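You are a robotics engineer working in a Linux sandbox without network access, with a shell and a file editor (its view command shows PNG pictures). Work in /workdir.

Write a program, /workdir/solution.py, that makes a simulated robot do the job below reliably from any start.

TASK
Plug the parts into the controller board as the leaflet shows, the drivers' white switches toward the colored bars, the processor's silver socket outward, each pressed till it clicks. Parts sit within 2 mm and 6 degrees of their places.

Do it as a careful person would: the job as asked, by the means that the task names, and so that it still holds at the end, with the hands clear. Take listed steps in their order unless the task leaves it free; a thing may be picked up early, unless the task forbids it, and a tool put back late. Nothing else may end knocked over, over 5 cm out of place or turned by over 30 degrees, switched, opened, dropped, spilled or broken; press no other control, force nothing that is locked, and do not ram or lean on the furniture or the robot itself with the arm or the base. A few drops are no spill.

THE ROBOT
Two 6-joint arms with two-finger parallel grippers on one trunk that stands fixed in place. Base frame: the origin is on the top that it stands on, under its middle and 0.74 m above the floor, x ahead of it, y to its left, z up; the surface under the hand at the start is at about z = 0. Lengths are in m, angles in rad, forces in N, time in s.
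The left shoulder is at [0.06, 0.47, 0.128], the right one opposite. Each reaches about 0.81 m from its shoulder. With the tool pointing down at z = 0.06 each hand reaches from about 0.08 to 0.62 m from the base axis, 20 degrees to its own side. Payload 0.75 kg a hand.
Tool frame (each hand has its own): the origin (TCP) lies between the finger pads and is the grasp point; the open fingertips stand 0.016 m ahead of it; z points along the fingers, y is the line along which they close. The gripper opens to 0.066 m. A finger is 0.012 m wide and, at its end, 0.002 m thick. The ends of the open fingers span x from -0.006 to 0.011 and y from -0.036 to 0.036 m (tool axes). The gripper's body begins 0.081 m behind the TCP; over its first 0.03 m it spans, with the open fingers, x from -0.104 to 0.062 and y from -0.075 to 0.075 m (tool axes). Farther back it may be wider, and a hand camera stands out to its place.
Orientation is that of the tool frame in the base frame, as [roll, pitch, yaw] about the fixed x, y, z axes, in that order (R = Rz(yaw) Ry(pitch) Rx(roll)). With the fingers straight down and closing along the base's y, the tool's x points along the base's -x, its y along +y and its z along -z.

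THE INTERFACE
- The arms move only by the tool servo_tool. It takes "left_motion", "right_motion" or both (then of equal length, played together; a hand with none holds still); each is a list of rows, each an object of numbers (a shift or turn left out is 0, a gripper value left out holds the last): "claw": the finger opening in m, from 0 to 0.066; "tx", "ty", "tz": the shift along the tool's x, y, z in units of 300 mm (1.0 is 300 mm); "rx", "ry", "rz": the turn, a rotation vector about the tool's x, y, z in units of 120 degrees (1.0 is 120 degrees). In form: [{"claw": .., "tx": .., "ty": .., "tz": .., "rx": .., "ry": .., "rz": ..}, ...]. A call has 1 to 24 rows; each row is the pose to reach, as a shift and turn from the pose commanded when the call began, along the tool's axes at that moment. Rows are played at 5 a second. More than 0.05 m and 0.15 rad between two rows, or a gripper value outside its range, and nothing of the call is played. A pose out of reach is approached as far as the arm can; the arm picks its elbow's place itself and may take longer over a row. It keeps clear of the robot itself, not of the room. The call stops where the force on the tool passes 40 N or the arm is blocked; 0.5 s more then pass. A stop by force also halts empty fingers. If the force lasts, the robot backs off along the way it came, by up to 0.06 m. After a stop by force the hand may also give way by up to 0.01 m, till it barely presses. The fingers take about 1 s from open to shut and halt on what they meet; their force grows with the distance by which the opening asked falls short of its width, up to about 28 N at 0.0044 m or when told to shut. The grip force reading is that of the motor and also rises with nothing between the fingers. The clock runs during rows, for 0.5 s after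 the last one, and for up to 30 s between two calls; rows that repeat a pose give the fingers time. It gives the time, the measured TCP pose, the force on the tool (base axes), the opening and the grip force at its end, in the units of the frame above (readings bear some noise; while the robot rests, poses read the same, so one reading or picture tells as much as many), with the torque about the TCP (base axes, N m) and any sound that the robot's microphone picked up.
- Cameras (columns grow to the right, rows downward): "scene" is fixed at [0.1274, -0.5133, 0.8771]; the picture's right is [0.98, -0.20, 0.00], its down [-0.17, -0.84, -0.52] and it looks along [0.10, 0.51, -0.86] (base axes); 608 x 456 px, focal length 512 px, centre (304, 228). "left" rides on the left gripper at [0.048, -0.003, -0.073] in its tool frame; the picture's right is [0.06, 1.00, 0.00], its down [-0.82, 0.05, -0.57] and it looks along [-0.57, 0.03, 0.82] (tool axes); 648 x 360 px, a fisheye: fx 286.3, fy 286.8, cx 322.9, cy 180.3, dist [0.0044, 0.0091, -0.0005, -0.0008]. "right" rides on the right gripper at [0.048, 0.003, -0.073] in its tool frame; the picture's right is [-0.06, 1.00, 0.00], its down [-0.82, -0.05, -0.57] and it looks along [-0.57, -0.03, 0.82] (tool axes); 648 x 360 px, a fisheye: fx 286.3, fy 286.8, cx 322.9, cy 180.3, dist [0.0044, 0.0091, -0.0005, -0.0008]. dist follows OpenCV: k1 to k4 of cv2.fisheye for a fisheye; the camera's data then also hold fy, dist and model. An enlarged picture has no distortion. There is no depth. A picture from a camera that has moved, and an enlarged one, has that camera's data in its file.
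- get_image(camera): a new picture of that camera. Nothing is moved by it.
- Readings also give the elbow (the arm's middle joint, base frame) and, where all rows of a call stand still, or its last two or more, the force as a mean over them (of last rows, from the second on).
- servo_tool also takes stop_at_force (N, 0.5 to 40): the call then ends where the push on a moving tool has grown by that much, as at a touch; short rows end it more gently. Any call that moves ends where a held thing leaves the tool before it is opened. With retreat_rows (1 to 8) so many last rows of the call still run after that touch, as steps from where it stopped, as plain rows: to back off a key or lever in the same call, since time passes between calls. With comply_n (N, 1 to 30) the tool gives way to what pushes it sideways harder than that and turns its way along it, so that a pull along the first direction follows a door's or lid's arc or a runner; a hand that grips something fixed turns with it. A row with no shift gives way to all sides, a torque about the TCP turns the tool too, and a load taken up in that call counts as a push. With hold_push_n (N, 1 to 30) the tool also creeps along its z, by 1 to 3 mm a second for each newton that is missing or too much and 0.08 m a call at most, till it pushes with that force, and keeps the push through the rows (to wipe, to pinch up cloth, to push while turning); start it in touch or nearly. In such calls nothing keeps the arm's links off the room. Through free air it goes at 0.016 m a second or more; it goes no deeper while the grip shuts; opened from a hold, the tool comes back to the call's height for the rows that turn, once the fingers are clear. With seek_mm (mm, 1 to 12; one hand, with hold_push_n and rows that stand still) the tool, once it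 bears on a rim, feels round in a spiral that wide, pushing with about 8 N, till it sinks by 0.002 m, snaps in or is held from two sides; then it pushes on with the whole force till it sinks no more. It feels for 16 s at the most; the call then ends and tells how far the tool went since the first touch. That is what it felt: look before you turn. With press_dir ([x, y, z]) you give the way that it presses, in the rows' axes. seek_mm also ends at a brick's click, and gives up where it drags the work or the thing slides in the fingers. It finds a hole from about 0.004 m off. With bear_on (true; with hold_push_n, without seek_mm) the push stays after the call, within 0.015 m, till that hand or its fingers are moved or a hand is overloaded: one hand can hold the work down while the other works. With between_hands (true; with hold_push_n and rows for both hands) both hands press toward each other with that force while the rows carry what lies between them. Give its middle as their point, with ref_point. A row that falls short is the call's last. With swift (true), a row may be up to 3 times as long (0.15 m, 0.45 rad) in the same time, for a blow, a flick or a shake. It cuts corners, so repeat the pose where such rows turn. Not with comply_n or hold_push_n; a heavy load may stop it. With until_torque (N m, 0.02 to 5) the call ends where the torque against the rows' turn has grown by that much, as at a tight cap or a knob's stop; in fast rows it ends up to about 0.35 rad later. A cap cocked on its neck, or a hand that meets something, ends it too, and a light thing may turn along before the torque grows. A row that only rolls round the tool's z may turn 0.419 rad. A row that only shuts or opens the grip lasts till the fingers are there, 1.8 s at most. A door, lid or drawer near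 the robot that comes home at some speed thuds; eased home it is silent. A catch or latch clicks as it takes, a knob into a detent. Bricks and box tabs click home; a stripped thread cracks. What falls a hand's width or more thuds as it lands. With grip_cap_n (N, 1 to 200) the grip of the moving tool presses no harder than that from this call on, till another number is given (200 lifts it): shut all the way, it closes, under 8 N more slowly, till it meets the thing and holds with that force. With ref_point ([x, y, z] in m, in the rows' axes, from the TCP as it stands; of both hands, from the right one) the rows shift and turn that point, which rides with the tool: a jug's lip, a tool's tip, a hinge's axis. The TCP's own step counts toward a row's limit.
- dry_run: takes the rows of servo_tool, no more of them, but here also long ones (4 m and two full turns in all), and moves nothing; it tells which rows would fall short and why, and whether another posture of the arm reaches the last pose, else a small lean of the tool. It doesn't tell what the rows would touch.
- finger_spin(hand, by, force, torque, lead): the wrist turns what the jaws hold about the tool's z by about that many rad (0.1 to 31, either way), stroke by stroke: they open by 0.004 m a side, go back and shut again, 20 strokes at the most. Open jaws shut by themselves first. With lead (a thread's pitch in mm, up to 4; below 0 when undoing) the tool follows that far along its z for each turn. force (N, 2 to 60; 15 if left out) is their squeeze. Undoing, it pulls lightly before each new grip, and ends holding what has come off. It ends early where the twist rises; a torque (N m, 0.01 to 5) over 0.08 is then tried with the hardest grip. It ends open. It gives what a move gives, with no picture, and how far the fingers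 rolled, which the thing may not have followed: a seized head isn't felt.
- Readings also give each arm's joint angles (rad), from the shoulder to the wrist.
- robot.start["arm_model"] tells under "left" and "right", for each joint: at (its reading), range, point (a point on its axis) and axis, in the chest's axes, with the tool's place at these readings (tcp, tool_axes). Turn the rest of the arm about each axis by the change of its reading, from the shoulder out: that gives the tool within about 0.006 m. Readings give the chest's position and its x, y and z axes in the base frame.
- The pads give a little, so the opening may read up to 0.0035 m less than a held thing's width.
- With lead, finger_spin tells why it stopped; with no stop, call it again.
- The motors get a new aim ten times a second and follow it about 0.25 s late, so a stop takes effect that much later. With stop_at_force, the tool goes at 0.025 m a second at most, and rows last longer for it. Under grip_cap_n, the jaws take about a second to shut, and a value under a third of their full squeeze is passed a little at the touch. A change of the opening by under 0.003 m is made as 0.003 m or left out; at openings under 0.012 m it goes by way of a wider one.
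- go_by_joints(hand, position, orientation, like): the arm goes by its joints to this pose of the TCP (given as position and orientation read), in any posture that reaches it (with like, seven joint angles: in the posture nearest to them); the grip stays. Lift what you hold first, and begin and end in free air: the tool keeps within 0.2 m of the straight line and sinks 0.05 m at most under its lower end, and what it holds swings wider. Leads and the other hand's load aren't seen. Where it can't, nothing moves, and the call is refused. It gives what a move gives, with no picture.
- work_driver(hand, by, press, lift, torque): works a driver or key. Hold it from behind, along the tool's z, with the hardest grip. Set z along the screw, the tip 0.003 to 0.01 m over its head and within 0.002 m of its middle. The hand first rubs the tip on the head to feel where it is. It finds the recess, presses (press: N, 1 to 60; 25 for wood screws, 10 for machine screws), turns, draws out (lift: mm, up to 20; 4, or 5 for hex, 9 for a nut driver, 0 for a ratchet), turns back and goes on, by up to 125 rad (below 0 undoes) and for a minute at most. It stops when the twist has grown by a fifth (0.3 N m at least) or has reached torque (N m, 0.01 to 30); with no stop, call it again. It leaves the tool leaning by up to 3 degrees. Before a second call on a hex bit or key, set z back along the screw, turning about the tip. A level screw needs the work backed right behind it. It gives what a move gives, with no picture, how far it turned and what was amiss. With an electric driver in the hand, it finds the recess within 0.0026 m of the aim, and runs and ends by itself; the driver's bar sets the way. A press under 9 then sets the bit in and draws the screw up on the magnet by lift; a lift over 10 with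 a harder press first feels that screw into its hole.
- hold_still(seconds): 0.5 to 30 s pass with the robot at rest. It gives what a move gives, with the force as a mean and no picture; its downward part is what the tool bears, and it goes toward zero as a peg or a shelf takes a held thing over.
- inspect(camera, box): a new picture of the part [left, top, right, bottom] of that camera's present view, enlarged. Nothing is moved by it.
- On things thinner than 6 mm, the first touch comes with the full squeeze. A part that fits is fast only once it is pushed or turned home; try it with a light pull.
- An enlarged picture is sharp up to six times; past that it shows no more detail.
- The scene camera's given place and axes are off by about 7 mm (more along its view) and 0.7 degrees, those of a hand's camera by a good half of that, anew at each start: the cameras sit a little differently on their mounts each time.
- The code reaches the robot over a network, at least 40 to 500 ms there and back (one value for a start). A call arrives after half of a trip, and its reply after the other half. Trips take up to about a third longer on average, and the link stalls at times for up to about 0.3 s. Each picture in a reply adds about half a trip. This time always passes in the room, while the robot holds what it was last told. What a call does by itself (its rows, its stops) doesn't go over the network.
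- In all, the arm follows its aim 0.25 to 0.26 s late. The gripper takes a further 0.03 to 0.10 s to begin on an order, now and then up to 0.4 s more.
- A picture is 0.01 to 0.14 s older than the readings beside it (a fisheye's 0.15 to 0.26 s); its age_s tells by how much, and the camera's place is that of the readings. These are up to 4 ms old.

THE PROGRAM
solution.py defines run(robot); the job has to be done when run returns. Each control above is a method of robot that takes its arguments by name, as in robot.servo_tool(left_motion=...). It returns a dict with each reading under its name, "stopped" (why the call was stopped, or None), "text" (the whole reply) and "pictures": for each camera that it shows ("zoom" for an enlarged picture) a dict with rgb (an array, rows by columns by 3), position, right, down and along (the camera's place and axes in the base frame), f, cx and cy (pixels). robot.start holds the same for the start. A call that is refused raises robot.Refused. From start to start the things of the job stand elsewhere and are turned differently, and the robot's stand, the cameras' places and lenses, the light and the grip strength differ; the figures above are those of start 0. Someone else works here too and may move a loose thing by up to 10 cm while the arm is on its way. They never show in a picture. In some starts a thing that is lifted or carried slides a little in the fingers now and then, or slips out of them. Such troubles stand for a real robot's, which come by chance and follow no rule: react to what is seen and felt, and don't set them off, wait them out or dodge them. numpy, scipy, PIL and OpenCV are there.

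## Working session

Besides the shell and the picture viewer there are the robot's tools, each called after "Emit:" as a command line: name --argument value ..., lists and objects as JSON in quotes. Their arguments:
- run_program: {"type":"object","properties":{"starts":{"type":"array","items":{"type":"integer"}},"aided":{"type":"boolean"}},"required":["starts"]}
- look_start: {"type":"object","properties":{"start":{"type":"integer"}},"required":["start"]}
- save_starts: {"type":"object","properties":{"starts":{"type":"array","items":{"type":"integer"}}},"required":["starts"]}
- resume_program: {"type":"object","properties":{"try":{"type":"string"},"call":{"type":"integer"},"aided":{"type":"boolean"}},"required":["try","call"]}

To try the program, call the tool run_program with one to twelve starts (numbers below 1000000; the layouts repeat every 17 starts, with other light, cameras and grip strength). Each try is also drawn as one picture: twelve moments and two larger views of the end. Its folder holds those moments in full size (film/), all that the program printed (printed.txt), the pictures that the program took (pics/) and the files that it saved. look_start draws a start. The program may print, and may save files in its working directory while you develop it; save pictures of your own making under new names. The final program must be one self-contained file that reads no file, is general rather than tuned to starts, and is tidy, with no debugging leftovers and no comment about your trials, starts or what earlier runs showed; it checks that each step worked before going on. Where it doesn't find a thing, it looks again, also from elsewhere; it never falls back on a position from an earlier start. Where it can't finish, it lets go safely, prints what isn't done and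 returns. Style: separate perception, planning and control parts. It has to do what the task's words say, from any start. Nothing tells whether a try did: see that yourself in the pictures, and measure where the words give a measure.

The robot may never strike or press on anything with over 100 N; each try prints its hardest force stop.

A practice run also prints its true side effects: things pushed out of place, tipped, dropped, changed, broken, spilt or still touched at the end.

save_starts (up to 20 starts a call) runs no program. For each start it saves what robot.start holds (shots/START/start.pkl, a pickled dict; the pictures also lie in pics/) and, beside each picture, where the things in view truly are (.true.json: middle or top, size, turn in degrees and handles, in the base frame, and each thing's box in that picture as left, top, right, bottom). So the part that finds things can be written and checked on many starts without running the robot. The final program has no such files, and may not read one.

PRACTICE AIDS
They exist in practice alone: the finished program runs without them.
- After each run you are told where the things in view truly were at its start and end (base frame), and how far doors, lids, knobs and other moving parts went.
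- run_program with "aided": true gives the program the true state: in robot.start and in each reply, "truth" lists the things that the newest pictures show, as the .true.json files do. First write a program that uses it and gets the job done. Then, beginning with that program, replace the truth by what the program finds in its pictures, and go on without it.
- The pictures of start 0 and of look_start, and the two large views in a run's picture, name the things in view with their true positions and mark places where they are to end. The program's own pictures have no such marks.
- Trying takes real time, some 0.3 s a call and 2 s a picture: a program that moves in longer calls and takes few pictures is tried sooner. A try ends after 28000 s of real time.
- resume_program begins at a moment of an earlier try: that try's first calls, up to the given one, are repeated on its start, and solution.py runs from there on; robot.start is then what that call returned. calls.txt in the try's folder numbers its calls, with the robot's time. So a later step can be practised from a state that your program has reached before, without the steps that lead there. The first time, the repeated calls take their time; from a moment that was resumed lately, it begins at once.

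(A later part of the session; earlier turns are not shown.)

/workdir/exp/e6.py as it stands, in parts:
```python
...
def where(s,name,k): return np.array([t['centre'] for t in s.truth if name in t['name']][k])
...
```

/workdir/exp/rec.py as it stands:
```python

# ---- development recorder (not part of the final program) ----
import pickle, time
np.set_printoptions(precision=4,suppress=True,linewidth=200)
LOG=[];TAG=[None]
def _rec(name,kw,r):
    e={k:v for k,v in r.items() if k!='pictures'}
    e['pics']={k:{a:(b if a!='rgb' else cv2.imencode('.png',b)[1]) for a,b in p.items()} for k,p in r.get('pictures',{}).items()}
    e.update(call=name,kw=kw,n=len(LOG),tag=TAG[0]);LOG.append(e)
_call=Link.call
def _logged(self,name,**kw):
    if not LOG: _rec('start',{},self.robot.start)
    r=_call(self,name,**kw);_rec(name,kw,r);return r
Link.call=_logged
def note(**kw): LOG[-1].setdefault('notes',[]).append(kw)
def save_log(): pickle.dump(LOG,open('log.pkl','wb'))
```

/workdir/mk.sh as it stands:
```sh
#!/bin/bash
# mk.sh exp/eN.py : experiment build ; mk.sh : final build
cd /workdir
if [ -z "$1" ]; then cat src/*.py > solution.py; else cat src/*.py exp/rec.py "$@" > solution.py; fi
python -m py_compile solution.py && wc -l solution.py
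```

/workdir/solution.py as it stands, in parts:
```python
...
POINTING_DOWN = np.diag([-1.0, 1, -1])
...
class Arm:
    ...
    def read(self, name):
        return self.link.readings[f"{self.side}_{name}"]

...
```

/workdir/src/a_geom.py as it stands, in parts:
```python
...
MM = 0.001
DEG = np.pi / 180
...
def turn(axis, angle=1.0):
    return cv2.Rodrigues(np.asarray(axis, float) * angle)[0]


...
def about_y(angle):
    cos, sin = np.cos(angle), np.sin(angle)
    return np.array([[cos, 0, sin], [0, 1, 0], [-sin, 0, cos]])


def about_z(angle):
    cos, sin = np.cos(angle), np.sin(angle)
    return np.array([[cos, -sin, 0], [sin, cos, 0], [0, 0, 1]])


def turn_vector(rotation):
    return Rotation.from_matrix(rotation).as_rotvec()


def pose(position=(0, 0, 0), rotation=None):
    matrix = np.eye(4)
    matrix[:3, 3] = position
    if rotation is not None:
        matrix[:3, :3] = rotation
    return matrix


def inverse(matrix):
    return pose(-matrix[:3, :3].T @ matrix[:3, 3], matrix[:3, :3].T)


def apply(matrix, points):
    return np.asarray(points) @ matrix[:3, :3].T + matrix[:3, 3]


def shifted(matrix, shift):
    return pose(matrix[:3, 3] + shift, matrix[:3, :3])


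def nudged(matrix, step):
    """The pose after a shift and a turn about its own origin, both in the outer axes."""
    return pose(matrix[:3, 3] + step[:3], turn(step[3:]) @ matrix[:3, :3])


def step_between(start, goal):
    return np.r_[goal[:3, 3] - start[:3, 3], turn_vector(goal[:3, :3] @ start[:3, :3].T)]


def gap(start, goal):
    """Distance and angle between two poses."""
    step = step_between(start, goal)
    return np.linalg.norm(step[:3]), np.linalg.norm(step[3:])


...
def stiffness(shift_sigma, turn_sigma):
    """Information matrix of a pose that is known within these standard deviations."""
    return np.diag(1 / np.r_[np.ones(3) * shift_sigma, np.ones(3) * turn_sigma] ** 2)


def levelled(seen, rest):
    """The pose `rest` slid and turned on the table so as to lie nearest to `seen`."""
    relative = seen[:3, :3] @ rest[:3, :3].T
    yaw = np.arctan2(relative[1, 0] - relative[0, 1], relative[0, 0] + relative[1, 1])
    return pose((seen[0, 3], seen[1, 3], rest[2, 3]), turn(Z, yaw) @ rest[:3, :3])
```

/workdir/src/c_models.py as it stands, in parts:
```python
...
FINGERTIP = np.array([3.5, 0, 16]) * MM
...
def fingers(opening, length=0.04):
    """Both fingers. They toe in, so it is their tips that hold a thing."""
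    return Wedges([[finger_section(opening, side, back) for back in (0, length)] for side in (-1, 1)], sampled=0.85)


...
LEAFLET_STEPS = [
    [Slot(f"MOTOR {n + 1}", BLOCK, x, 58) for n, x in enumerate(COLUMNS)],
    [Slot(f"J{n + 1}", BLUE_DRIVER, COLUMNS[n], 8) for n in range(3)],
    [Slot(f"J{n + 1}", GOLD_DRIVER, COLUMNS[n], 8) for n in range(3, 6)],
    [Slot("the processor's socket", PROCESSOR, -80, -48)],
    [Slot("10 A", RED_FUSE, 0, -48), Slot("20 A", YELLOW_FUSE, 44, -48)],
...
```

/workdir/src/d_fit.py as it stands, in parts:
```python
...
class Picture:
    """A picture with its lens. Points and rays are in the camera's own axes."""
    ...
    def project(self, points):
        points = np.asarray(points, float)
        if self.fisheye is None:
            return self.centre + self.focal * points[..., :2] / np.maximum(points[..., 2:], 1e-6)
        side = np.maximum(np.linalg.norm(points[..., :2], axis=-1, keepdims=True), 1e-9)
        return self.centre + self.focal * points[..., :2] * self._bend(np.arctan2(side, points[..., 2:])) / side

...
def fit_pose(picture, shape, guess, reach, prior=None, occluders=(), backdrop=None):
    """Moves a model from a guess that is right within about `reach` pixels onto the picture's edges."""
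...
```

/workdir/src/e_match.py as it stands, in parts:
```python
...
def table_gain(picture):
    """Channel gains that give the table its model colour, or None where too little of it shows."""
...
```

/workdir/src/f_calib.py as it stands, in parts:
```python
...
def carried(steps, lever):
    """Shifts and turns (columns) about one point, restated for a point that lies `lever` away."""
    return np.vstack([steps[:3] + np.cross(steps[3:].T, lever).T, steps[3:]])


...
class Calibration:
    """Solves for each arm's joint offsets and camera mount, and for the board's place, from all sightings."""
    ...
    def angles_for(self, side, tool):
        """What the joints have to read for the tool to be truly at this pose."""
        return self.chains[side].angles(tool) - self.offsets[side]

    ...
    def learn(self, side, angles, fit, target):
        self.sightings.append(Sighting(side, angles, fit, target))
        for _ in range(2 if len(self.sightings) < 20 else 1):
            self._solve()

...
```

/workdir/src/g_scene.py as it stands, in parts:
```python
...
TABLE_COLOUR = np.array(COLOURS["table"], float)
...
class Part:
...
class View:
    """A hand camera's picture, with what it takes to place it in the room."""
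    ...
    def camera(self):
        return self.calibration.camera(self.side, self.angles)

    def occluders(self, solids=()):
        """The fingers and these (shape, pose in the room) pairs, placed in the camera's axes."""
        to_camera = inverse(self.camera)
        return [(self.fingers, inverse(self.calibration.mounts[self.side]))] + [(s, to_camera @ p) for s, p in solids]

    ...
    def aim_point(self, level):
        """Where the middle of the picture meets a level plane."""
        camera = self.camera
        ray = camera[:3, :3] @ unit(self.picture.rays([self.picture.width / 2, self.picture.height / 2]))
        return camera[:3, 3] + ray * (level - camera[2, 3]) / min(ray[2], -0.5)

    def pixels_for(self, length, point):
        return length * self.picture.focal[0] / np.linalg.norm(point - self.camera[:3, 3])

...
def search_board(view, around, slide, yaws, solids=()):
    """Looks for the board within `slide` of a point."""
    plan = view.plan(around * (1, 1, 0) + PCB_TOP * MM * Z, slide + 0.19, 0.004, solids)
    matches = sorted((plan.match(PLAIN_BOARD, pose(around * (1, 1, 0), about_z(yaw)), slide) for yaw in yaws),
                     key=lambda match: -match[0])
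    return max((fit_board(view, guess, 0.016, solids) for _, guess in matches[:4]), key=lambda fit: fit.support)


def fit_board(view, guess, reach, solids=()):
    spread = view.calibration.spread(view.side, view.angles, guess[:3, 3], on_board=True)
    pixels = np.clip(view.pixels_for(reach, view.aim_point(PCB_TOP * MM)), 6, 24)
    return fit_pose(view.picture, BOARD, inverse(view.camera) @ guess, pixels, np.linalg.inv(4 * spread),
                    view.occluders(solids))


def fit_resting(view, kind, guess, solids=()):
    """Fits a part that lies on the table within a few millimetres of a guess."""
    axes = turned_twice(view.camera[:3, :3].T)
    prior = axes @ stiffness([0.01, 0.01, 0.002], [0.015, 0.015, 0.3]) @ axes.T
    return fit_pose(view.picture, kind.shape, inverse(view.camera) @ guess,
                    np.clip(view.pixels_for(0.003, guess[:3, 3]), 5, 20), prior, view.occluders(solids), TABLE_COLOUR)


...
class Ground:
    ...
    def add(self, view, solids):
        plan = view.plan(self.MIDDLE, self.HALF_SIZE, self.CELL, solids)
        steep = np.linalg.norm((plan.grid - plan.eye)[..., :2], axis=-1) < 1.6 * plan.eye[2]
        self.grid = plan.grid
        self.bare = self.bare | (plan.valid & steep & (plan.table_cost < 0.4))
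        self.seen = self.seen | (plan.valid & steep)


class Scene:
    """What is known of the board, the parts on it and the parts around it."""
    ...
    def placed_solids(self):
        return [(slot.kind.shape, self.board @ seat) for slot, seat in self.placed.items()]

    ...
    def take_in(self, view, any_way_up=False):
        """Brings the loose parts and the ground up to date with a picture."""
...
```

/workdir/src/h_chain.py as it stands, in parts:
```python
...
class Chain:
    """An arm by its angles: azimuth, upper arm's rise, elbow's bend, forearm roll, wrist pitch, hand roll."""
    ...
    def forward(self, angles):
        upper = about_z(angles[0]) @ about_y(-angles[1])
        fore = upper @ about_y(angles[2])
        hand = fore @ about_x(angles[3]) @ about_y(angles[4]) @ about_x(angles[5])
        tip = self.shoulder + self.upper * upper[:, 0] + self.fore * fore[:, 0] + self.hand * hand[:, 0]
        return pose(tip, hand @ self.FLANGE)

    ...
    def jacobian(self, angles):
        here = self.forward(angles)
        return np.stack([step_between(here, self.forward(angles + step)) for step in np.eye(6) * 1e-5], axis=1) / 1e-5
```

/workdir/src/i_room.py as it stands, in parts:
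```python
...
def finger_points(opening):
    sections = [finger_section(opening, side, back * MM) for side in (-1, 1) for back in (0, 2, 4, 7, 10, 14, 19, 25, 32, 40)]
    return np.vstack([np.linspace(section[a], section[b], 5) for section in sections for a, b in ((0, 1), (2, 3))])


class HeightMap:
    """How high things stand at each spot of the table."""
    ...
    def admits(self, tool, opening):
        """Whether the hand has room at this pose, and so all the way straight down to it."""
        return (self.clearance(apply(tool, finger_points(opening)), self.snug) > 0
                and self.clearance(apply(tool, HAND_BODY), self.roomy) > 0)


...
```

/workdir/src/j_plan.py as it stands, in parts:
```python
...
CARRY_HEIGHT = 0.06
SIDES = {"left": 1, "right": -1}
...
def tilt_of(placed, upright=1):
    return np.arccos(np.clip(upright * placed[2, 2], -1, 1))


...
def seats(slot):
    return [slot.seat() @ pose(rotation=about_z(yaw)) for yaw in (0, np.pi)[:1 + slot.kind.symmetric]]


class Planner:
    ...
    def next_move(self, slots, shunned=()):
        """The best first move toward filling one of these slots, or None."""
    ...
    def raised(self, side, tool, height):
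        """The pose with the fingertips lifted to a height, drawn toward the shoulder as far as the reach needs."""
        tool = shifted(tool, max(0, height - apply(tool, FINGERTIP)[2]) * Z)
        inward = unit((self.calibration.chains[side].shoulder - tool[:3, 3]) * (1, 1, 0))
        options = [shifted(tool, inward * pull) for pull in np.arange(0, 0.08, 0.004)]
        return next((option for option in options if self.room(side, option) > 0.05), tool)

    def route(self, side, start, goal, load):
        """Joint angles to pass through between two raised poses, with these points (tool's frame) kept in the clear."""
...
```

View /workdir/tmp/a0.png

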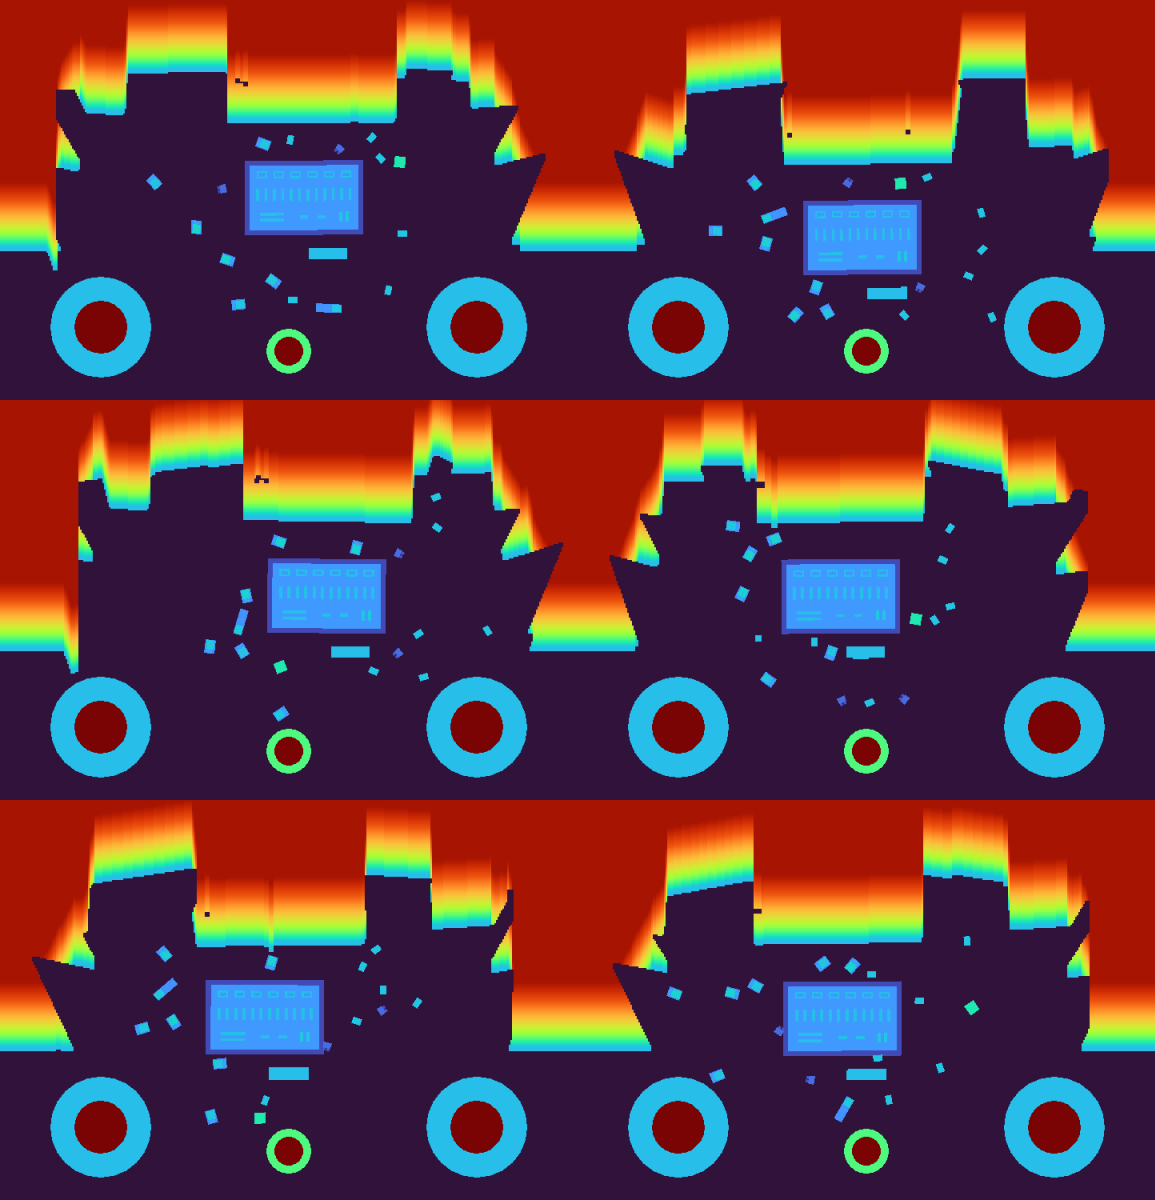

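```bash
cd /workdir
cat > src/m_arm.py <<'E'


# ======================================================================================
# Control: the arms
# ======================================================================================

class Mishap(Exception):
    """A step did not work out."""


class Dropped(Mishap):
    """The fingers have lost what they held."""


class Link:
    """The robot's controls, with the newest readings and a count of the clicks heard."""

    def __init__(self, robot):
        self.robot, self.readings, self.clicks = robot, robot.start, 0

    def call(self, name, **arguments):
        reply = getattr(self.robot, name)(**arguments)
        if "left_position" in reply:
            self.readings = reply
        self.clicks += any(sound in str(reply.get("heard")) for sound in ("snap", "click"))
        return reply

    def tool_reading(self, side):
        rotation = Rotation.from_euler("xyz", self.readings[f"{side}_orientation"]).as_matrix()
        return pose(self.readings[f"{side}_position"], rotation)


class Arm:
    """Brings a tool to true poses. The joints are springs with friction, so the command has to lead them."""

    SPRING = np.array([50, 320, 280, 37, 37, 20])
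    FRICTION = np.array([4, 10, 5, 1.5, 1.5, 8]) * 1e-3
    LEARNING = np.array([0.7, 0.7, 0.5, 0.5, 0.4, 0.7])
    STILL = np.array([0.3, 0.2, 1.5, 2, 2, 3]) * 1e-3
    SAG_WEIGHT = 8.0

    def __init__(self, link, calibration, side):
        self.link, self.calibration, self.side = link, calibration, side
        self.chain = calibration.chains[side]
        self.bias = np.zeros(6)
        self.held_width = None
        self.command = link.tool_reading(side)

    @property
    def width(self):
        return self.link.readings[f"{self.side}_width"]

    @property
    def angles(self):
        return self.chain.angles(self.link.tool_reading(self.side))

    @property
    def tool(self):
        return self.calibration.tool(self.side, self.angles)

    def anchor(self):
        """Commands the present pose outright, since rows count from a command that cannot be read."""
        readings = self.link.readings
        self.command = self.link.tool_reading(self.side)
        self.link.call("go_by_joints", hand=self.side, position=list(readings[f"{self.side}_position"]),
                       orientation=list(readings[f"{self.side}_orientation"]), like=list(readings[f"{self.side}_joint angles"]))

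    def _play(self, poses, claw=None):
        for first in range(0, len(poses), 24):
            rows = []
            for goal in poses[first:first + 24]:
                step = inverse(self.command) @ goal
                values = np.r_[step[:3, 3] / 0.3, turn_vector(step[:3, :3]) / (120 * DEG)]
                rows.append(dict(zip(("tx", "ty", "tz", "rx", "ry", "rz"), values.tolist())))
                if claw is not None:
                    rows[-1]["claw"] = float(claw)
            stopped = self.link.call("servo_tool", **{f"{self.side}_motion": rows})["stopped"]
            self.command = self.link.tool_reading(self.side) if stopped else goal
            if self.held_width and self.width < max(self.held_width - 0.0045, 0.001):
                raise Dropped("the part slipped out of the fingers")
            if stopped:
                raise Mishap(f"the {self.side} arm was stopped: {stopped}")

    def _run_through(self, aims, stride, rest, claw=None):
        """Plays straight lines in the joints from the command through these angles, then rests for some rows."""
        poses, start = [], self.chain.angles(self.command)
        for end in aims:
            line = [self.chain.forward(angles) for angles in np.linspace(start, end, 9)]
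            length = max(max(distance, angle / 3) for distance, angle in map(gap, line, line[1:]))
            poses += [self.chain.forward(angles) for angles in np.linspace(start, end, int(8 * length / stride) + 2)[1:]]
            start = end
        self._play(poses + poses[-1:] * rest, claw)

    def _aim(self, angles, way):
        """The command under which the joints come to rest at these angles, each moving in its given way."""
        sag = self.SAG_WEIGHT * self.chain.jacobian(angles)[2] * (0, 1, 1, 0, 0, 0) / self.SPRING
        return np.clip(angles + sag + self.bias + way * self.FRICTION, self.chain.LOW - 0.02, self.chain.HIGH + 0.02)

    def travel(self, waypoints, claw=None, stride=0.03):
        """A long move through joint angles, which ends within a few millimetres."""
        way = np.sign(waypoints[-1] - ([self.angles] + waypoints)[-2])
        self._run_through([self._aim(angles, 0) for angles in waypoints[:-1]] + [self._aim(waypoints[-1], way)], stride, 3, claw)

    def step(self, tool, in_touch=False):
        """A short move. What it misses by in free air is learnt for the next one."""
        goal = self.calibration.angles_for(self.side, tool)
        way = np.sign(goal - self.angles) * (np.abs(goal - self.angles) > self.STILL)
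        self._run_through([np.where(way, self._aim(goal, way), self.chain.angles(self.command))], 0.006, 3)
        if not in_touch:
            self.bias = np.clip(self.bias + self.LEARNING * np.abs(way) * np.clip(goal - self.angles, -0.015, 0.015), -0.03, 0.03)

    def settle(self, tool, tolerance, tries=5):
        for _ in range(tries):
            self.step(tool)
            if gap(self.tool, tool)[0] < tolerance:
                return True
        return False

    def push(self, tool, point, force):
        """Leans on the joints' springs so that, at this pose, a point on the tool exerts a force."""
        goal = self.calibration.angles_for(self.side, tool)
        slopes = carried(self.chain.jacobian(goal + self.calibration.offsets[self.side]), point - tool[:3, 3])
        lead = slopes[:3].T @ force / self.SPRING
        self._run_through([self._aim(goal, np.clip(lead / self.FRICTION, -1, 1)) + lead], 0.002, 2)

    def relax(self):
        self._run_through([self._aim(self.angles, 0)], 0.004, 2)

    def grasp(self, width):
        """Shuts the fingers. Tells whether they hold something of this width."""
        self._play([self.command] * 4, 0.0)
        self.held_width = width if -0.0036 < self.width - width < 0.002 else None
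        return self.held_width is not None

    def open(self, opening):
        self.held_width = None
        self._play([self.command] * 3, opening)
E
cat > src/n_eyes.py <<'E'


# ======================================================================================
# Control: looking
# ======================================================================================

class Eyes:
    """Takes the hands' pictures and keeps the calibration and the scene up to date with them."""

    GOOD_BOARD_FIT = 0.57

    def __init__(self, link):
        self.link, start = link, link.readings
        self.lenses = {side: Picture(start["pictures"][side]) for side in SIDES}
        chains = {side: Chain(start["arm_model"][side], np.array(start["chest position"])) for side in SIDES}
        mounts = {side: inverse(link.tool_reading(side)) @ self.lenses[side].stated_pose for side in SIDES}
        self.calibration = Calibration(chains, mounts)
        self.scene = Scene(self.calibration)
        self.gains = {side: np.ones(3) for side in SIDES}
        for side in SIDES:
            self._learn_mount(side)

    def _learn_mount(self, side):
        """Places a camera on its hand by where it shows the open fingers."""
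        stated, model = inverse(self.calibration.mounts[side]), fingers(self.link.readings[f"{side}_width"])
        fits = [fit_pose(self.lenses[side], model, shifted(stated, np.array([across, down, 0]) * MM), 10,
                         stiffness(0.005, 0.4 * DEG), backdrop=TABLE_COLOUR) for across in (-4, 0, 4) for down in (-5, 0, 5)]
        self.calibration.learn(side, None, max(fits, key=lambda fit: fit.support), "fingers")

    def view_of(self, side, picture):
        gain = table_gain(picture)
        self.gains[side] = self.gains[side] if gain is None else gain
        angles = self.calibration.chains[side].angles(self.link.tool_reading(side))
        return View(self.calibration, side, angles, self.link.readings[f"{side}_width"], picture, self.gains[side])

    def _zoom(self, side, corners):
        lens = self.lenses[side]
        corners = np.clip(corners, 0, (lens.width, lens.height)).astype(int)
        reply = self.link.call("inspect", camera=side, box=corners.ravel().tolist())
        return self.view_of(side, Picture(reply["pictures"]["zoom"]))

    def wide(self, side):
        """The upper middle of the fisheye's view, which the fingers leave free."""
        lens = self.lenses[side]
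        return self._zoom(side, np.array([[0.25, 0], [0.75, 0.5]]) * (lens.width, lens.height))

    def close(self, side, point, radius):
        angles = self.calibration.chains[side].angles(self.link.tool_reading(side))
        seen, lens = apply(inverse(self.calibration.camera(side, angles)), point), self.lenses[side]
        half = min(radius / np.linalg.norm(seen) * lens.focal[0], 150)
        middle = np.clip(lens.project(seen), 40, (lens.width - 40, lens.height - 40))
        return self._zoom(side, np.array([middle - half, middle + half]))

    def find_board(self, view):
        """Searches a whole picture for the board. Tells whether it is there."""
        fit = search_board(view, view.aim_point(0), 0.2, np.arange(0, 360, 6) * DEG)
        if fit.support > self.GOOD_BOARD_FIT:
            if self.scene.board is None:
                self.calibration.board = levelled(view.camera @ fit.pose, np.eye(4))
            self.calibration.learn(view.side, view.angles, fit, "board")
        return fit.support > self.GOOD_BOARD_FIT

    def see_board(self, view, solids=()):
        """The board's fit to a picture, or None."""
        solids = self.scene.placed_solids() + [part.solid for part in self.scene.loose] + list(solids)
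        for reach in (0.003, 0.008):
            fit = fit_board(view, self.scene.board, reach, solids)
            if fit.support > self.GOOD_BOARD_FIT and fit.count > 200:
                self.calibration.learn(view.side, view.angles, fit, "board")
                return fit
        return None

    def see_held(self, view, kind, held):
        """The fit of a part that was at this pose in the tool, or None. It may have slid or turned between the pads."""
        to_camera = inverse(self.calibration.mounts[view.side])
        reach = np.clip(view.pixels_for(0.0015, apply(view.camera @ to_camera @ held, kind.shape.middle)), 6, 20)
        slides = [(x * MM, 0, z * MM, 0, angle * DEG, 0) for x in (0, -3, 3) for z in (0, 3, 6) for angle in (0, -12, 12)]
        fits = []
        for slide in slides:
            guess = shifted(nudged(shifted(held, -FINGERTIP), np.r_[0, 0, 0, slide[3:]] * 0), FINGERTIP)
            guess = pose(FINGERTIP + slide[:3], turn(slide[3:])) @ shifted(held, -FINGERTIP)
            fits.append(fit_pose(view.picture, kind.shape, to_camera @ guess, reach, stiffness(0.003, 0.1), view.occluders()))
            if fits[0].support > 0.6:
                break
        best = max(fits, key=lambda fit: fit.support)
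        return best if best.support > 0.5 else None

    def survey(self, side, any_way_up=False):
        view = self.wide(side)
        self.see_board(view)
        self.scene.take_in(view, any_way_up)
        return view
E
sed -i '/guess = shifted(nudged(shifted(held, -FINGERTIP)/d' src/n_eyes.py
cat > src/p_job.py <<'E'


# ======================================================================================
# Control: the job
# ======================================================================================

def hand_pose(sign, x, y, z, yaw=0, lean_back=0):
    """A pose of the left hand (sign 1), or its mirror image for the right one (sign -1)."""
    return pose((x, sign * y, z), about_z(sign * yaw * DEG) @ about_y(lean_back * DEG) @ POINTING_DOWN)


PARKED = (0.3, 0.47, 0.22)
SURVEY = [(0.22, 0.22, 0.24, 0, 20), (0.18, 0.18, 0.24, 90, 20), (0.26, 0.3, 0.24, 90, -10), (0.42, 0.42, 0.24, 0, 0),
          (0.42, 0.26, 0.24, 0, -10), (0.34, 0.06, 0.24, 0, 0)]
FEELING = [(0, 0)] * 3 + [(radius * np.cos(angle), radius * np.sin(angle)) for radius in (0.6, 1.1)
                          for angle in np.array([0, 180, 90, 270, 45, 225, 135, 315]) * DEG]


class Job:
    def __init__(self, robot):
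        self.link = Link(robot)
        self.eyes = Eyes(self.link)
        self.scene, self.calibration = self.eyes.scene, self.eyes.calibration
        self.planner = Planner(self.scene)
        self.arms = {side: Arm(self.link, self.calibration, side) for side in SIDES}
        self.working = None

    # ---- getting about ----

    def go_straight(self, arm, *tools, claw=None, stride=0.03):
        arm.travel([self.calibration.angles_for(arm.side, tool) for tool in tools], claw, stride)

    def go_over(self, arm, tool, height, load=(), claw=None):
        """Lifts the hand clear and brings it round to a pose, with the fingertips at least this high."""
        points = np.vstack([finger_points(0.04), *load])
        lifted = [shifted(arm.tool, 0.02 * Z)] * int(apply(arm.tool, FINGERTIP)[2] < height - 0.02)
        lifted = [self.planner.raised(arm.side, step, 0) for step in lifted] + [self.planner.raised(arm.side, arm.tool, height)]
        way = [self.calibration.angles_for(arm.side, step) for step in lifted]
        way += self.planner.route(arm.side, way[-1], self.planner.raised(arm.side, tool, height), points)
        arm.travel(way + [self.calibration.angles_for(arm.side, self.planner.raised(arm.side, tool, 0))], claw)

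    def take_arm(self, side):
        """Parks the other arm and gives this one."""
        if self.working not in (None, side):
            self.go_over(self.arms[self.working], hand_pose(SIDES[self.working], *PARKED), CARRY_HEIGHT)
        self.working = side
        return self.arms[side]

    # ---- getting to know the table ----

    def survey(self):
        for side in SIDES:
            self.eyes.find_board(self.eyes.view_of(side, self.eyes.lenses[side]))
        for side, arm in self.arms.items():
            arm.anchor()
            self.go_straight(arm, hand_pose(SIDES[side], *PARKED), stride=0.04)
        views = []
        for side, arm in self.arms.items():
            for place in SURVEY:
                self.go_straight(arm, hand_pose(SIDES[side], *place), stride=0.04)
                views.append(self.eyes.wide(side))
                if self.scene.board is None:
                    self.eyes.find_board(views[-1])
                else:
                    self.eyes.see_board(views[-1])
            if self.scene.board is None:
                raise Mishap("the board was not found")
            x, y = np.clip(self.scene.board[:2, 3] * (1, SIDES[side]), (0.3, 0.04), (0.36, 0.1))
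            for yaw, lean_back in ((-80, 0), (75, -15)):
                self.go_straight(arm, hand_pose(SIDES[side], x, y, 0.13, yaw, lean_back), stride=0.04)
                self.eyes.see_board(self.eyes.wide(side))
            self.go_straight(arm, hand_pose(SIDES[side], *PARKED), stride=0.04)
        for view in views:
            self.scene.take_in(view)

    # ---- one move ----

    def pick(self, arm, move):
        """Takes up a part. Gives its pose in the tool, or None if it no longer lies as was planned for."""
        part, grip, planned = move.part, move.grip, move.part.pose
        hover = self.planner.raised(arm.side, planned @ grip.tool, max(0.045, apply(planned @ grip.tool, FINGERTIP)[2] + 0.03))
        self.go_over(arm, hover, CARRY_HEIGHT, claw=grip.opening)
        view = self.eyes.survey(arm.side)
        distance, angle = gap(planned, part.pose)
        if part not in self.scene.loose or distance > 0.012 or angle > 10 * DEG:
            return None
        if not HeightMap(self.scene, part).admits(shifted(part.pose @ grip.tool, MM * Z), grip.opening - 2 * MM):
            return None
        fit = fit_resting(view, part.kind, part.pose, self.scene.solids(without=part))
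        lying = shifted(part.pose, (view.camera @ fit.pose)[:3, 3] - part.pose[:3, 3])
        goal = lying @ grip.tool
        note(what="pick", kind=part.kind.name, sup=fit.support, d=step_between(planned, view.camera @ fit.pose))
        self.go_straight(arm, self.planner.raised(arm.side, shifted(goal, 0.022 * Z), 0))
        for height in (0.012, 0.004):
            arm.step(shifted(goal, height * Z))
            note(what="down", d=step_between(shifted(goal, height * Z), arm.tool))
        arm.settle(goal, 0.9 * MM, 3)
        note(what="atgrip", d=step_between(goal, arm.tool), bias=arm.bias * 1e3)
        if not arm.grasp(grip.width):
            raise Mishap(f"the {part.kind.name} was not gripped")
        self.scene.loose.remove(part)
        held = inverse(arm.tool) @ lying
        return shifted(held, -apply(held, apply(grip.tool, FINGERTIP))[1] * Y)

    def carry(self, arm, kind, held, placed):
        corners = apply(held, kind.shape.corners)
        hanging = apply(arm.tool, FINGERTIP)[2] - apply(arm.tool, corners)[:, 2].min()
        self.go_over(arm, placed @ inverse(held), CARRY_HEIGHT + hanging, [corners])

    def look_at_held(self, arm, kind, held, with_board):
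        """The part's pose in the tool, and the board's pose as the same picture shows it."""
        view = self.eyes.close(arm.side, apply(arm.tool @ held, kind.shape.middle * (1, 1, 0.5)), kind.shape.radius + 0.022)
        part = self.eyes.see_held(view, kind, held)
        if part is None:
            raise Mishap(f"the {kind.name} does not show in the fingers")
        board = self.eyes.see_board(view, [(kind.shape, view.camera @ part.pose)]) if with_board else None
        now = self.calibration.mounts[arm.side] @ part.pose
        note(what="held", sup=part.support, d=step_between(held, now), bsup=board.support if board else 0, width=arm.width,
             b=step_between(self.scene.board, view.camera @ board.pose) if board else np.zeros(6))
        return now, view.camera @ board.pose if board else self.scene.board

    def set_down(self, arm, move, held):
        kind = move.part.kind
        self.carry(arm, kind, held, shifted(move.goal, 0.016 * Z))
        held, _ = self.look_at_held(arm, kind, held, with_board=False)
        for height in (0.008, 0.003):
            arm.step(shifted(move.goal, height * Z) @ inverse(held))
        arm.step(shifted(move.goal, -0.0015 * Z) @ inverse(held), in_touch=True)
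        note(what="setdown", d=step_between(move.goal, arm.tool @ held))
        arm.relax()
        self.scene.loose.append(Part(kind, levelled(arm.tool @ held, move.goal)))
        arm.open(move.grip.opening)

    def plug(self, arm, move, held):
        slot, kind = move.slot, move.slot.kind
        seat = min(seats(slot), key=lambda seat: gap(self.scene.board @ seat, move.goal)[1])
        self.carry(arm, kind, held, shifted(move.goal, (kind.stroke + 0.014) * Z))
        held, board = self.look_at_held(arm, kind, held, with_board=True)

        def tool_at(height, offset=(0, 0)):
            return board @ shifted(seat, np.r_[offset, kind.stroke / MM + height] * MM) @ inverse(held)

        def error(what=None):
            miss = step_between(seat, inverse(board) @ arm.tool @ held)
            if what:
                note(what=what, d=miss - np.r_[0, 0, kind.stroke, 0, 0, 0], f=np.array(self.link.readings[f"{arm.side}_force"]))
            return miss

        for height in (9, 6):
            arm.step(tool_at(height))
            error(f"h{height}")
        for number, offset in enumerate(FEELING):
            if number:
                arm.step(tool_at(7, offset))
                error("up")
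            arm.step(tool_at(4, offset))
            error("h4")
            if number % 4 == 0:
                held, board = self.look_at_held(arm, kind, held, with_board=True)
            for height in (2.6, 1.8, 1.2, 0.8):
                arm.step(tool_at(height, offset))
                if np.linalg.norm(error(f"h{height}")[:2] - np.array(offset) * MM) < 0.3 * MM and height < 2:
                    break
            arm.step(tool_at(-2.5, offset), in_touch=True)
            if error("touch")[2] < kind.stroke - 1.3 * MM:
                break
        else:
            raise Mishap(f"the {kind.name} did not find {slot.name}")
        clicks = self.link.clicks
        arm.step(tool_at(-kind.stroke / MM + 1, error()[:2] / MM), in_touch=True)
        error("sink")
        for force in (4, 8, 12, 16, 20, 24, 28):
            miss = error()
            tool = tool_at((miss[2] - kind.stroke) / MM, miss[:2] / MM)
            arm.push(tool, apply(tool, FINGERTIP), -force * Z)
            error(f"push{force}")
            if self.link.clicks > clicks or (force >= 8 and error()[2] > kind.stroke - 2.5 * MM):
                break
        arm.relax()
        error("relax")
        arm.open(move.grip.opening)
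        self.scene.placed[slot] = seat
        if self.link.clicks > clicks:
            self.scene.clicked.add(slot)
        self.go_straight(arm, self.planner.raised(arm.side, shifted(arm.tool, 0.022 * Z), 0), stride=0.012)
        view = self.eyes.close(arm.side, apply(move.goal, kind.shape.middle), kind.shape.radius + 0.025)
        fit = fit_pose(view.picture, kind.shape, inverse(view.camera) @ self.scene.board @ seat, 14, stiffness(0.003, 0.08), view.occluders())
        board = self.eyes.see_board(view)
        note(what="seated", sup=fit.support, click=slot in self.scene.clicked, pecks=number + 1,
             d=step_between(seat, inverse(board.pose) @ fit.pose) if board else np.zeros(6))

    def do(self):
        self.survey()
        note(what="survey", n=len(self.scene.loose))
        for slots in LEAFLET_STEPS:
            for _ in range(2 * len(slots) + 3):
                open_slots = [slot for slot in slots if slot not in self.scene.placed]
                move = self.planner.next_move(open_slots) if open_slots else None
                if move is None:
                    break
                TAG[0] = move.slot.name if move.slot else "table"
                arm = self.take_arm(move.side)
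                note(what="MOVE", kind=move.part.kind.name, side=move.side, at=move.part.middle * 1e3, w=move.grip.width * 1e3,
                     tilt=tilt_of(move.goal @ move.grip.tool, -1) / DEG)
                try:
                    held = self.pick(arm, move)
                    if held is not None:
                        (self.plug if move.slot else self.set_down)(arm, move, held)
                except Mishap as mishap:
                    print(TAG[0], mishap)
                    note(what="MISHAP", text=str(mishap))
                    arm.relax()
                    arm.open(move.grip.opening)
                    arm.anchor()
                    if move.slot:
                        self.scene.placed[move.slot] = move.slot.seat()
        self.take_arm(None) if False else self.go_over(self.arms[self.working], hand_pose(SIDES[self.working], *PARKED), CARRY_HEIGHT)
        print("not clicked:", [slot.name for slots in LEAFLET_STEPS for slot in slots if slot not in self.scene.clicked])
E
cat > exp/main.py <<'E'
def run(robot):
    try: Job(robot).do()
    finally: save_log()
E
cat > exp/notes.py <<'E'
import sys,pickle,glob,numpy as np
def load(a):
    n,_,s=a.partition(':');return pickle.load(open(sorted(glob.glob(f'/workdir/runs/{int(n):03d}_start{s or "*"}/log.pkl'))[0],'rb'))
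def fm(v,k=1): return '['+' '.join(f'{x:.{k}f}' for x in v)+']'
def show(k,v):
    if isinstance(v,np.ndarray):
        if k in('d','b'): return fm(v[:3]*1e3)+fm(np.degrees(v[3:]))
        return fm(v,0)
    return f'{v:.3g}' if isinstance(v,float) else str(v)
if __name__=='__main__':
    L=load(sys.argv[1]);kinds=sys.argv[2].split(',') if len(sys.argv)>2 and sys.argv[2] else None
    lo,hi=map(int,sys.argv[3].split('-')) if len(sys.argv)>3 else (0,99999)
    for e in L:
        if not lo<=e['n']<=hi: continue
        if e.get('stopped') or (e.get('heard') and not kinds): print(e['n'],'  <<',e.get('heard'),e.get('stopped'))
        for n in e.get('notes',[]):
            if not kinds or n['what'] in kinds: print(e['n'],n['what'],e['tag'] if n['what']=='MOVE' else '',' '.join((f'{k}=' if k!='d' else '')+show(k,v) for k,v in n.items() if k!='what'))
E
./mk.sh exp/main.py
```

```text
1766 solution.py
```

Emit:
run_program --starts '[2]' --aided true

```text
start 2: the program ran to its end; ended at 1264 s after 684 calls; force stops 0; side effects: none; picture: runs/014_start2/film.png
truly, at the start (base frame, m): blue stepper driver middle [0.475, 0.295, 0.014], turned -124.0 degrees; green terminal block middle [0.364, -0.186, 0.011], turned -124.0 degrees; blue stepper driver middle [0.545, 0.357, 0.014], turned -21.0 degrees; green terminal block middle [0.46, -0.085, 0.011], turned -120.0 degrees; blue stepper driver middle [0.098, 0.064, 0.014], turned -60.0 degrees; green terminal block middle [0.149, -0.206, 0.011], turned -41.0 degrees; gold stepper driver middle [0.408, 0.279, 0.011], turned -66.0 degrees; green terminal block middle [0.357, -0.231, 0.011], turned 98.0 degrees; gold stepper driver middle [0.341, 0.314, 0.011], turned -29.0 degrees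; green terminal block middle [0.57, -0.257, 0.011], turned 159.0 degrees; gold stepper driver middle [0.198, 0.108, 0.011], turned -103.0 degrees; green terminal block middle [0.526, -0.265, 0.011], turned -119.0 degrees; red processor module middle [0.169, 0.293, 0.012], turned 88.0 degrees; black relay middle [0.267, -0.23, 0.018], turned 171.0 degrees; red fuse middle [0.129, -0.038, 0.002], turned 102.0 degrees; yellow fuse middle [0.23, 0.227, 0.002], turned 54.0 degrees
truly, at the end (base frame, m): blue stepper driver middle [0.468, 0.289, 0.011], turned 56.0 degrees; green terminal block middle [0.393, -0.095, 0.025], turned 90.0 degrees; blue stepper driver middle [0.349, 0.067, 0.026], turned -95.0 degrees; green terminal block middle [0.393, 0.073, 0.026], turned -90.0 degrees; blue stepper driver middle [0.098, 0.064, 0.014], turned -60.0 degrees; green terminal block middle [0.393, -0.011, 0.025], turned 90.0 degrees; gold stepper driver middle [0.351, -0.018, 0.024], turned -96.0 degrees; green terminal block middle [0.393, -0.053, 0.025], turned -90.0 degrees; gold stepper driver middle [0.341, 0.314, 0.011], turned -29.0 degrees; green terminal block middle [0.407, 0.112, 0.024], turned -93.0 degrees; gold stepper driver middle [0.198, 0.108, 0.011], turned -103.0 degrees; green terminal block middle [0.393, 0.031, 0.025], turned -90.0 degrees; red processor module middle [0.294, 0.086, 0.026], turned -97.0 degrees; black relay middle [0.287, -0.09, 0.032], turned -90.0 degrees; red fuse middle [0.287, 0.01, 0.025], turned 90.0 degrees; yellow fuse middle [0.23, 0.227, 0.002], turned 54.0 degrees
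J1 the blue driver was not gripped
not clicked: ['MOTOR 1', 'MOTOR 2', 'J1', 'J2', 'J3', 'J4', 'J5', 'J6', "the processor's socket", '20 A']
```

```bash
cd /workdir
python exp/notes.py 14 MOVE,MISHAP,seated,atgrip,survey,pick | cut -c1-170
```

```text
40 survey  n=13
40 MOVE None kind=terminal block side=right at=[374 -183 11] w=13.9 tilt=0
42 pick  kind=terminal block sup=0.896 [-0.7 -0.8 -0.7][-0.4 -0.1 0.8]
46 atgrip  [-0.0 -0.3 0.1][-0.1 0.2 -0.2] bias=[0 9 2 0 -1 -0]
69 seated  sup=0.834 click=True pecks=1 [-1.2 0.6 1.6][1.4 1.8 0.1]
69 MOVE MOTOR 6 kind=terminal block side=right at=[366 -229 11] w=13.9 tilt=0
72 pick  kind=terminal block sup=0.849 [-0.3 0.6 -0.8][-0.4 -0.2 0.1]
76 atgrip  [0.4 0.8 -0.1][0.1 -0.0 0.0] bias=[-0 6 -1 2 1 -2]
99 seated  sup=0.833 click=True pecks=1 [-1.3 0.7 1.8][1.8 1.9 0.1]
99 MOVE MOTOR 5 kind=terminal block side=right at=[158 -205 11] w=13.9 tilt=0
103 pick  kind=terminal block sup=0.884 [-0.5 0.2 -0.3][-0.1 -0.4 -0.2]
107 atgrip  [0.2 0.5 -0.1][-0.0 -0.1 -0.2] bias=[-1 6 -0 2 -1 -1]
131 seated  sup=0.83 click=True pecks=1 [-1.2 0.5 1.6][1.2 1.8 -0.1]
131 MOVE MOTOR 4 kind=terminal block side=right at=[535 -262 11] w=13.9 tilt=10
133 pick  kind=terminal block sup=0.935 [-0.3 -0.6 -1.4][0.1 -0.4 -0.1]
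137 atgrip  [0.1 -0.7 0.2][0.0 0.0 -0.2] bias=[2 6 4 1 -5 2]
179 seated  sup=0.928 click=True pecks=4 [0.0 0.0 0.5][0.1 -0.1 -0.1]
179 MOVE MOTOR 3 kind=terminal block side=right at=[469 -82 11] w=13.9 tilt=20
181 pick  kind=terminal block sup=0.905 [-0.4 -0.4 -1.6][0.1 0.0 1.0]
186 atgrip  [0.2 -0.0 -0.0][-0.1 -0.2 0.2] bias=[-0 5 3 2 -1 1]
215 seated  sup=0.89 click=False pecks=2 [0.3 -0.1 1.6][0.4 0.2 0.1]
215 MOVE MOTOR 2 kind=terminal block side=right at=[579 -254 11] w=21 tilt=0
217 pick  kind=terminal block sup=0.885 [0.9 -0.0 -1.1][0.3 -0.5 0.3]
223 atgrip  [0.6 -0.4 -0.0][-0.0 -0.2 0.2] bias=[0 3 -1 -1 -0 1]
236 MOVE MOTOR 1 kind=terminal block side=left at=[152 4 11] w=13.9 tilt=0
239 MOVE MOTOR 1 kind=terminal block side=left at=[143 10 11] w=13.9 tilt=0
241 pick  kind=terminal block sup=0.86 [0.5 1.1 3.1][1.1 2.2 0.4]
245 atgrip  [0.1 0.0 -0.6][0.1 -0.1 0.4] bias=[0 5 0 0 -1 4]
364 seated  sup=0.217 click=False pecks=14 [0.0 0.0 0.0][0.0 0.0 0.0]
364 MOVE MOTOR 1 kind=blue driver side=left at=[454 291 14] w=18.1 tilt=0
367 MOVE J1 kind=blue driver side=left at=[469 297 14] w=18.1 tilt=0
369 pick  kind=blue driver sup=0.626 [1.7 -1.0 -2.4][2.4 0.2 0.5]
375 atgrip  [-0.1 -1.4 -0.3][-0.1 -0.2 0.3] bias=[1 6 -2 -4 -0 2]
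376 MISHAP  text=the blue driver was not gripped
379 MOVE J1 kind=blue driver side=left at=[470 295 14] w=18.1 tilt=0
381 MOVE J2 kind=blue driver side=left at=[512 356 14] w=18.1 tilt=0
383 MOVE J2 kind=blue driver side=left at=[541 359 14] w=18.1 tilt=0
385 pick  kind=blue driver sup=0.569 [-1.5 -2.7 0.4][-0.9 2.2 -1.5]
389 atgrip  [0.1 0.2 0.6][-0.0 -0.0 0.2] bias=[-0 4 -1 -2 0 2]
413 seated  sup=0.366 click=False pecks=1 [0.0 0.0 0.0][0.0 0.0 0.0]
413 MOVE J2 kind=blue driver side=left at=[82 58 14] w=18.1 tilt=10
416 MOVE J3 kind=blue driver side=left at=[96 73 14] w=18.1 tilt=0
418 MOVE J3 kind=blue driver side=left at=[105 79 14] w=18.1 tilt=0
420 MOVE J3 kind=blue driver side=left at=[105 79 14] w=18.1 tilt=0
422 MOVE J3 kind=gold driver side=left at=[407 271 11] w=18.1 tilt=0
425 MOVE J4 kind=gold driver side=left at=[402 280 11] w=18.1 tilt=0
427 pick  kind=gold driver sup=0.855 [1.4 0.4 -0.0][-1.7 1.9 0.1]
431 atgrip  [-0.5 0.1 0.1][-0.1 -0.0 0.1] bias=[2 4 -2 -2 1 6]
469 seated  sup=0.446 click=False pecks=3 [0.0 0.0 0.0][0.0 0.0 0.0]
469 MOVE J4 kind=processor side=left at=[150 281 12] w=15.9 tilt=0
471 MOVE the processor's socket kind=processor side=left at=[159 300 12] w=15.9 tilt=0
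473 pick  kind=processor sup=0.758 [2.5 -2.4 0.4][-0.2 0.5 -0.2]
479 atgrip  [-0.5 0.8 -2.0][0.3 0.2 -0.2] bias=[-0 1 1 -1 -4 4]
502 seated  sup=0.735 click=False pecks=1 [0.0 0.0 0.0][0.0 0.0 0.0]
503 MOVE 10 A kind=red fuse side=right at=[138 -38 2] w=18 tilt=50
506 pick  kind=red fuse sup=0.958 [-1.7 0.3 -1.3][0.0 -0.5 0.5]
510 atgrip  [-0.1 -0.1 0.1][-0.3 0.0 -0.1] bias=[0 9 3 2 -5 4]
644 seated  sup=0.819 click=True pecks=19 [-0.1 -0.2 0.5][0.1 -0.2 0.4]
646 MOVE 20 A kind=yellow fuse side=left at=[229 243 2] w=18 tilt=50
649 MOVE 20 A kind=yellow fuse side=left at=[228 226 2] w=18 tilt=40
653 MOVE the relay's socket kind=relay side=right at=[276 -228 18] w=25.9 tilt=0
655 pick  kind=relay sup=0.902 [0.0 0.1 -1.8][-1.3 0.2 -0.5]
659 atgrip  [0.3 0.0 0.5][0.0 0.0 0.2] bias=[-1 4 0 -1 -1 -0]
682 seated  sup=0.748 click=True pecks=1 [0.2 -0.1 0.5][-1.8 -0.0 -0.6]
```

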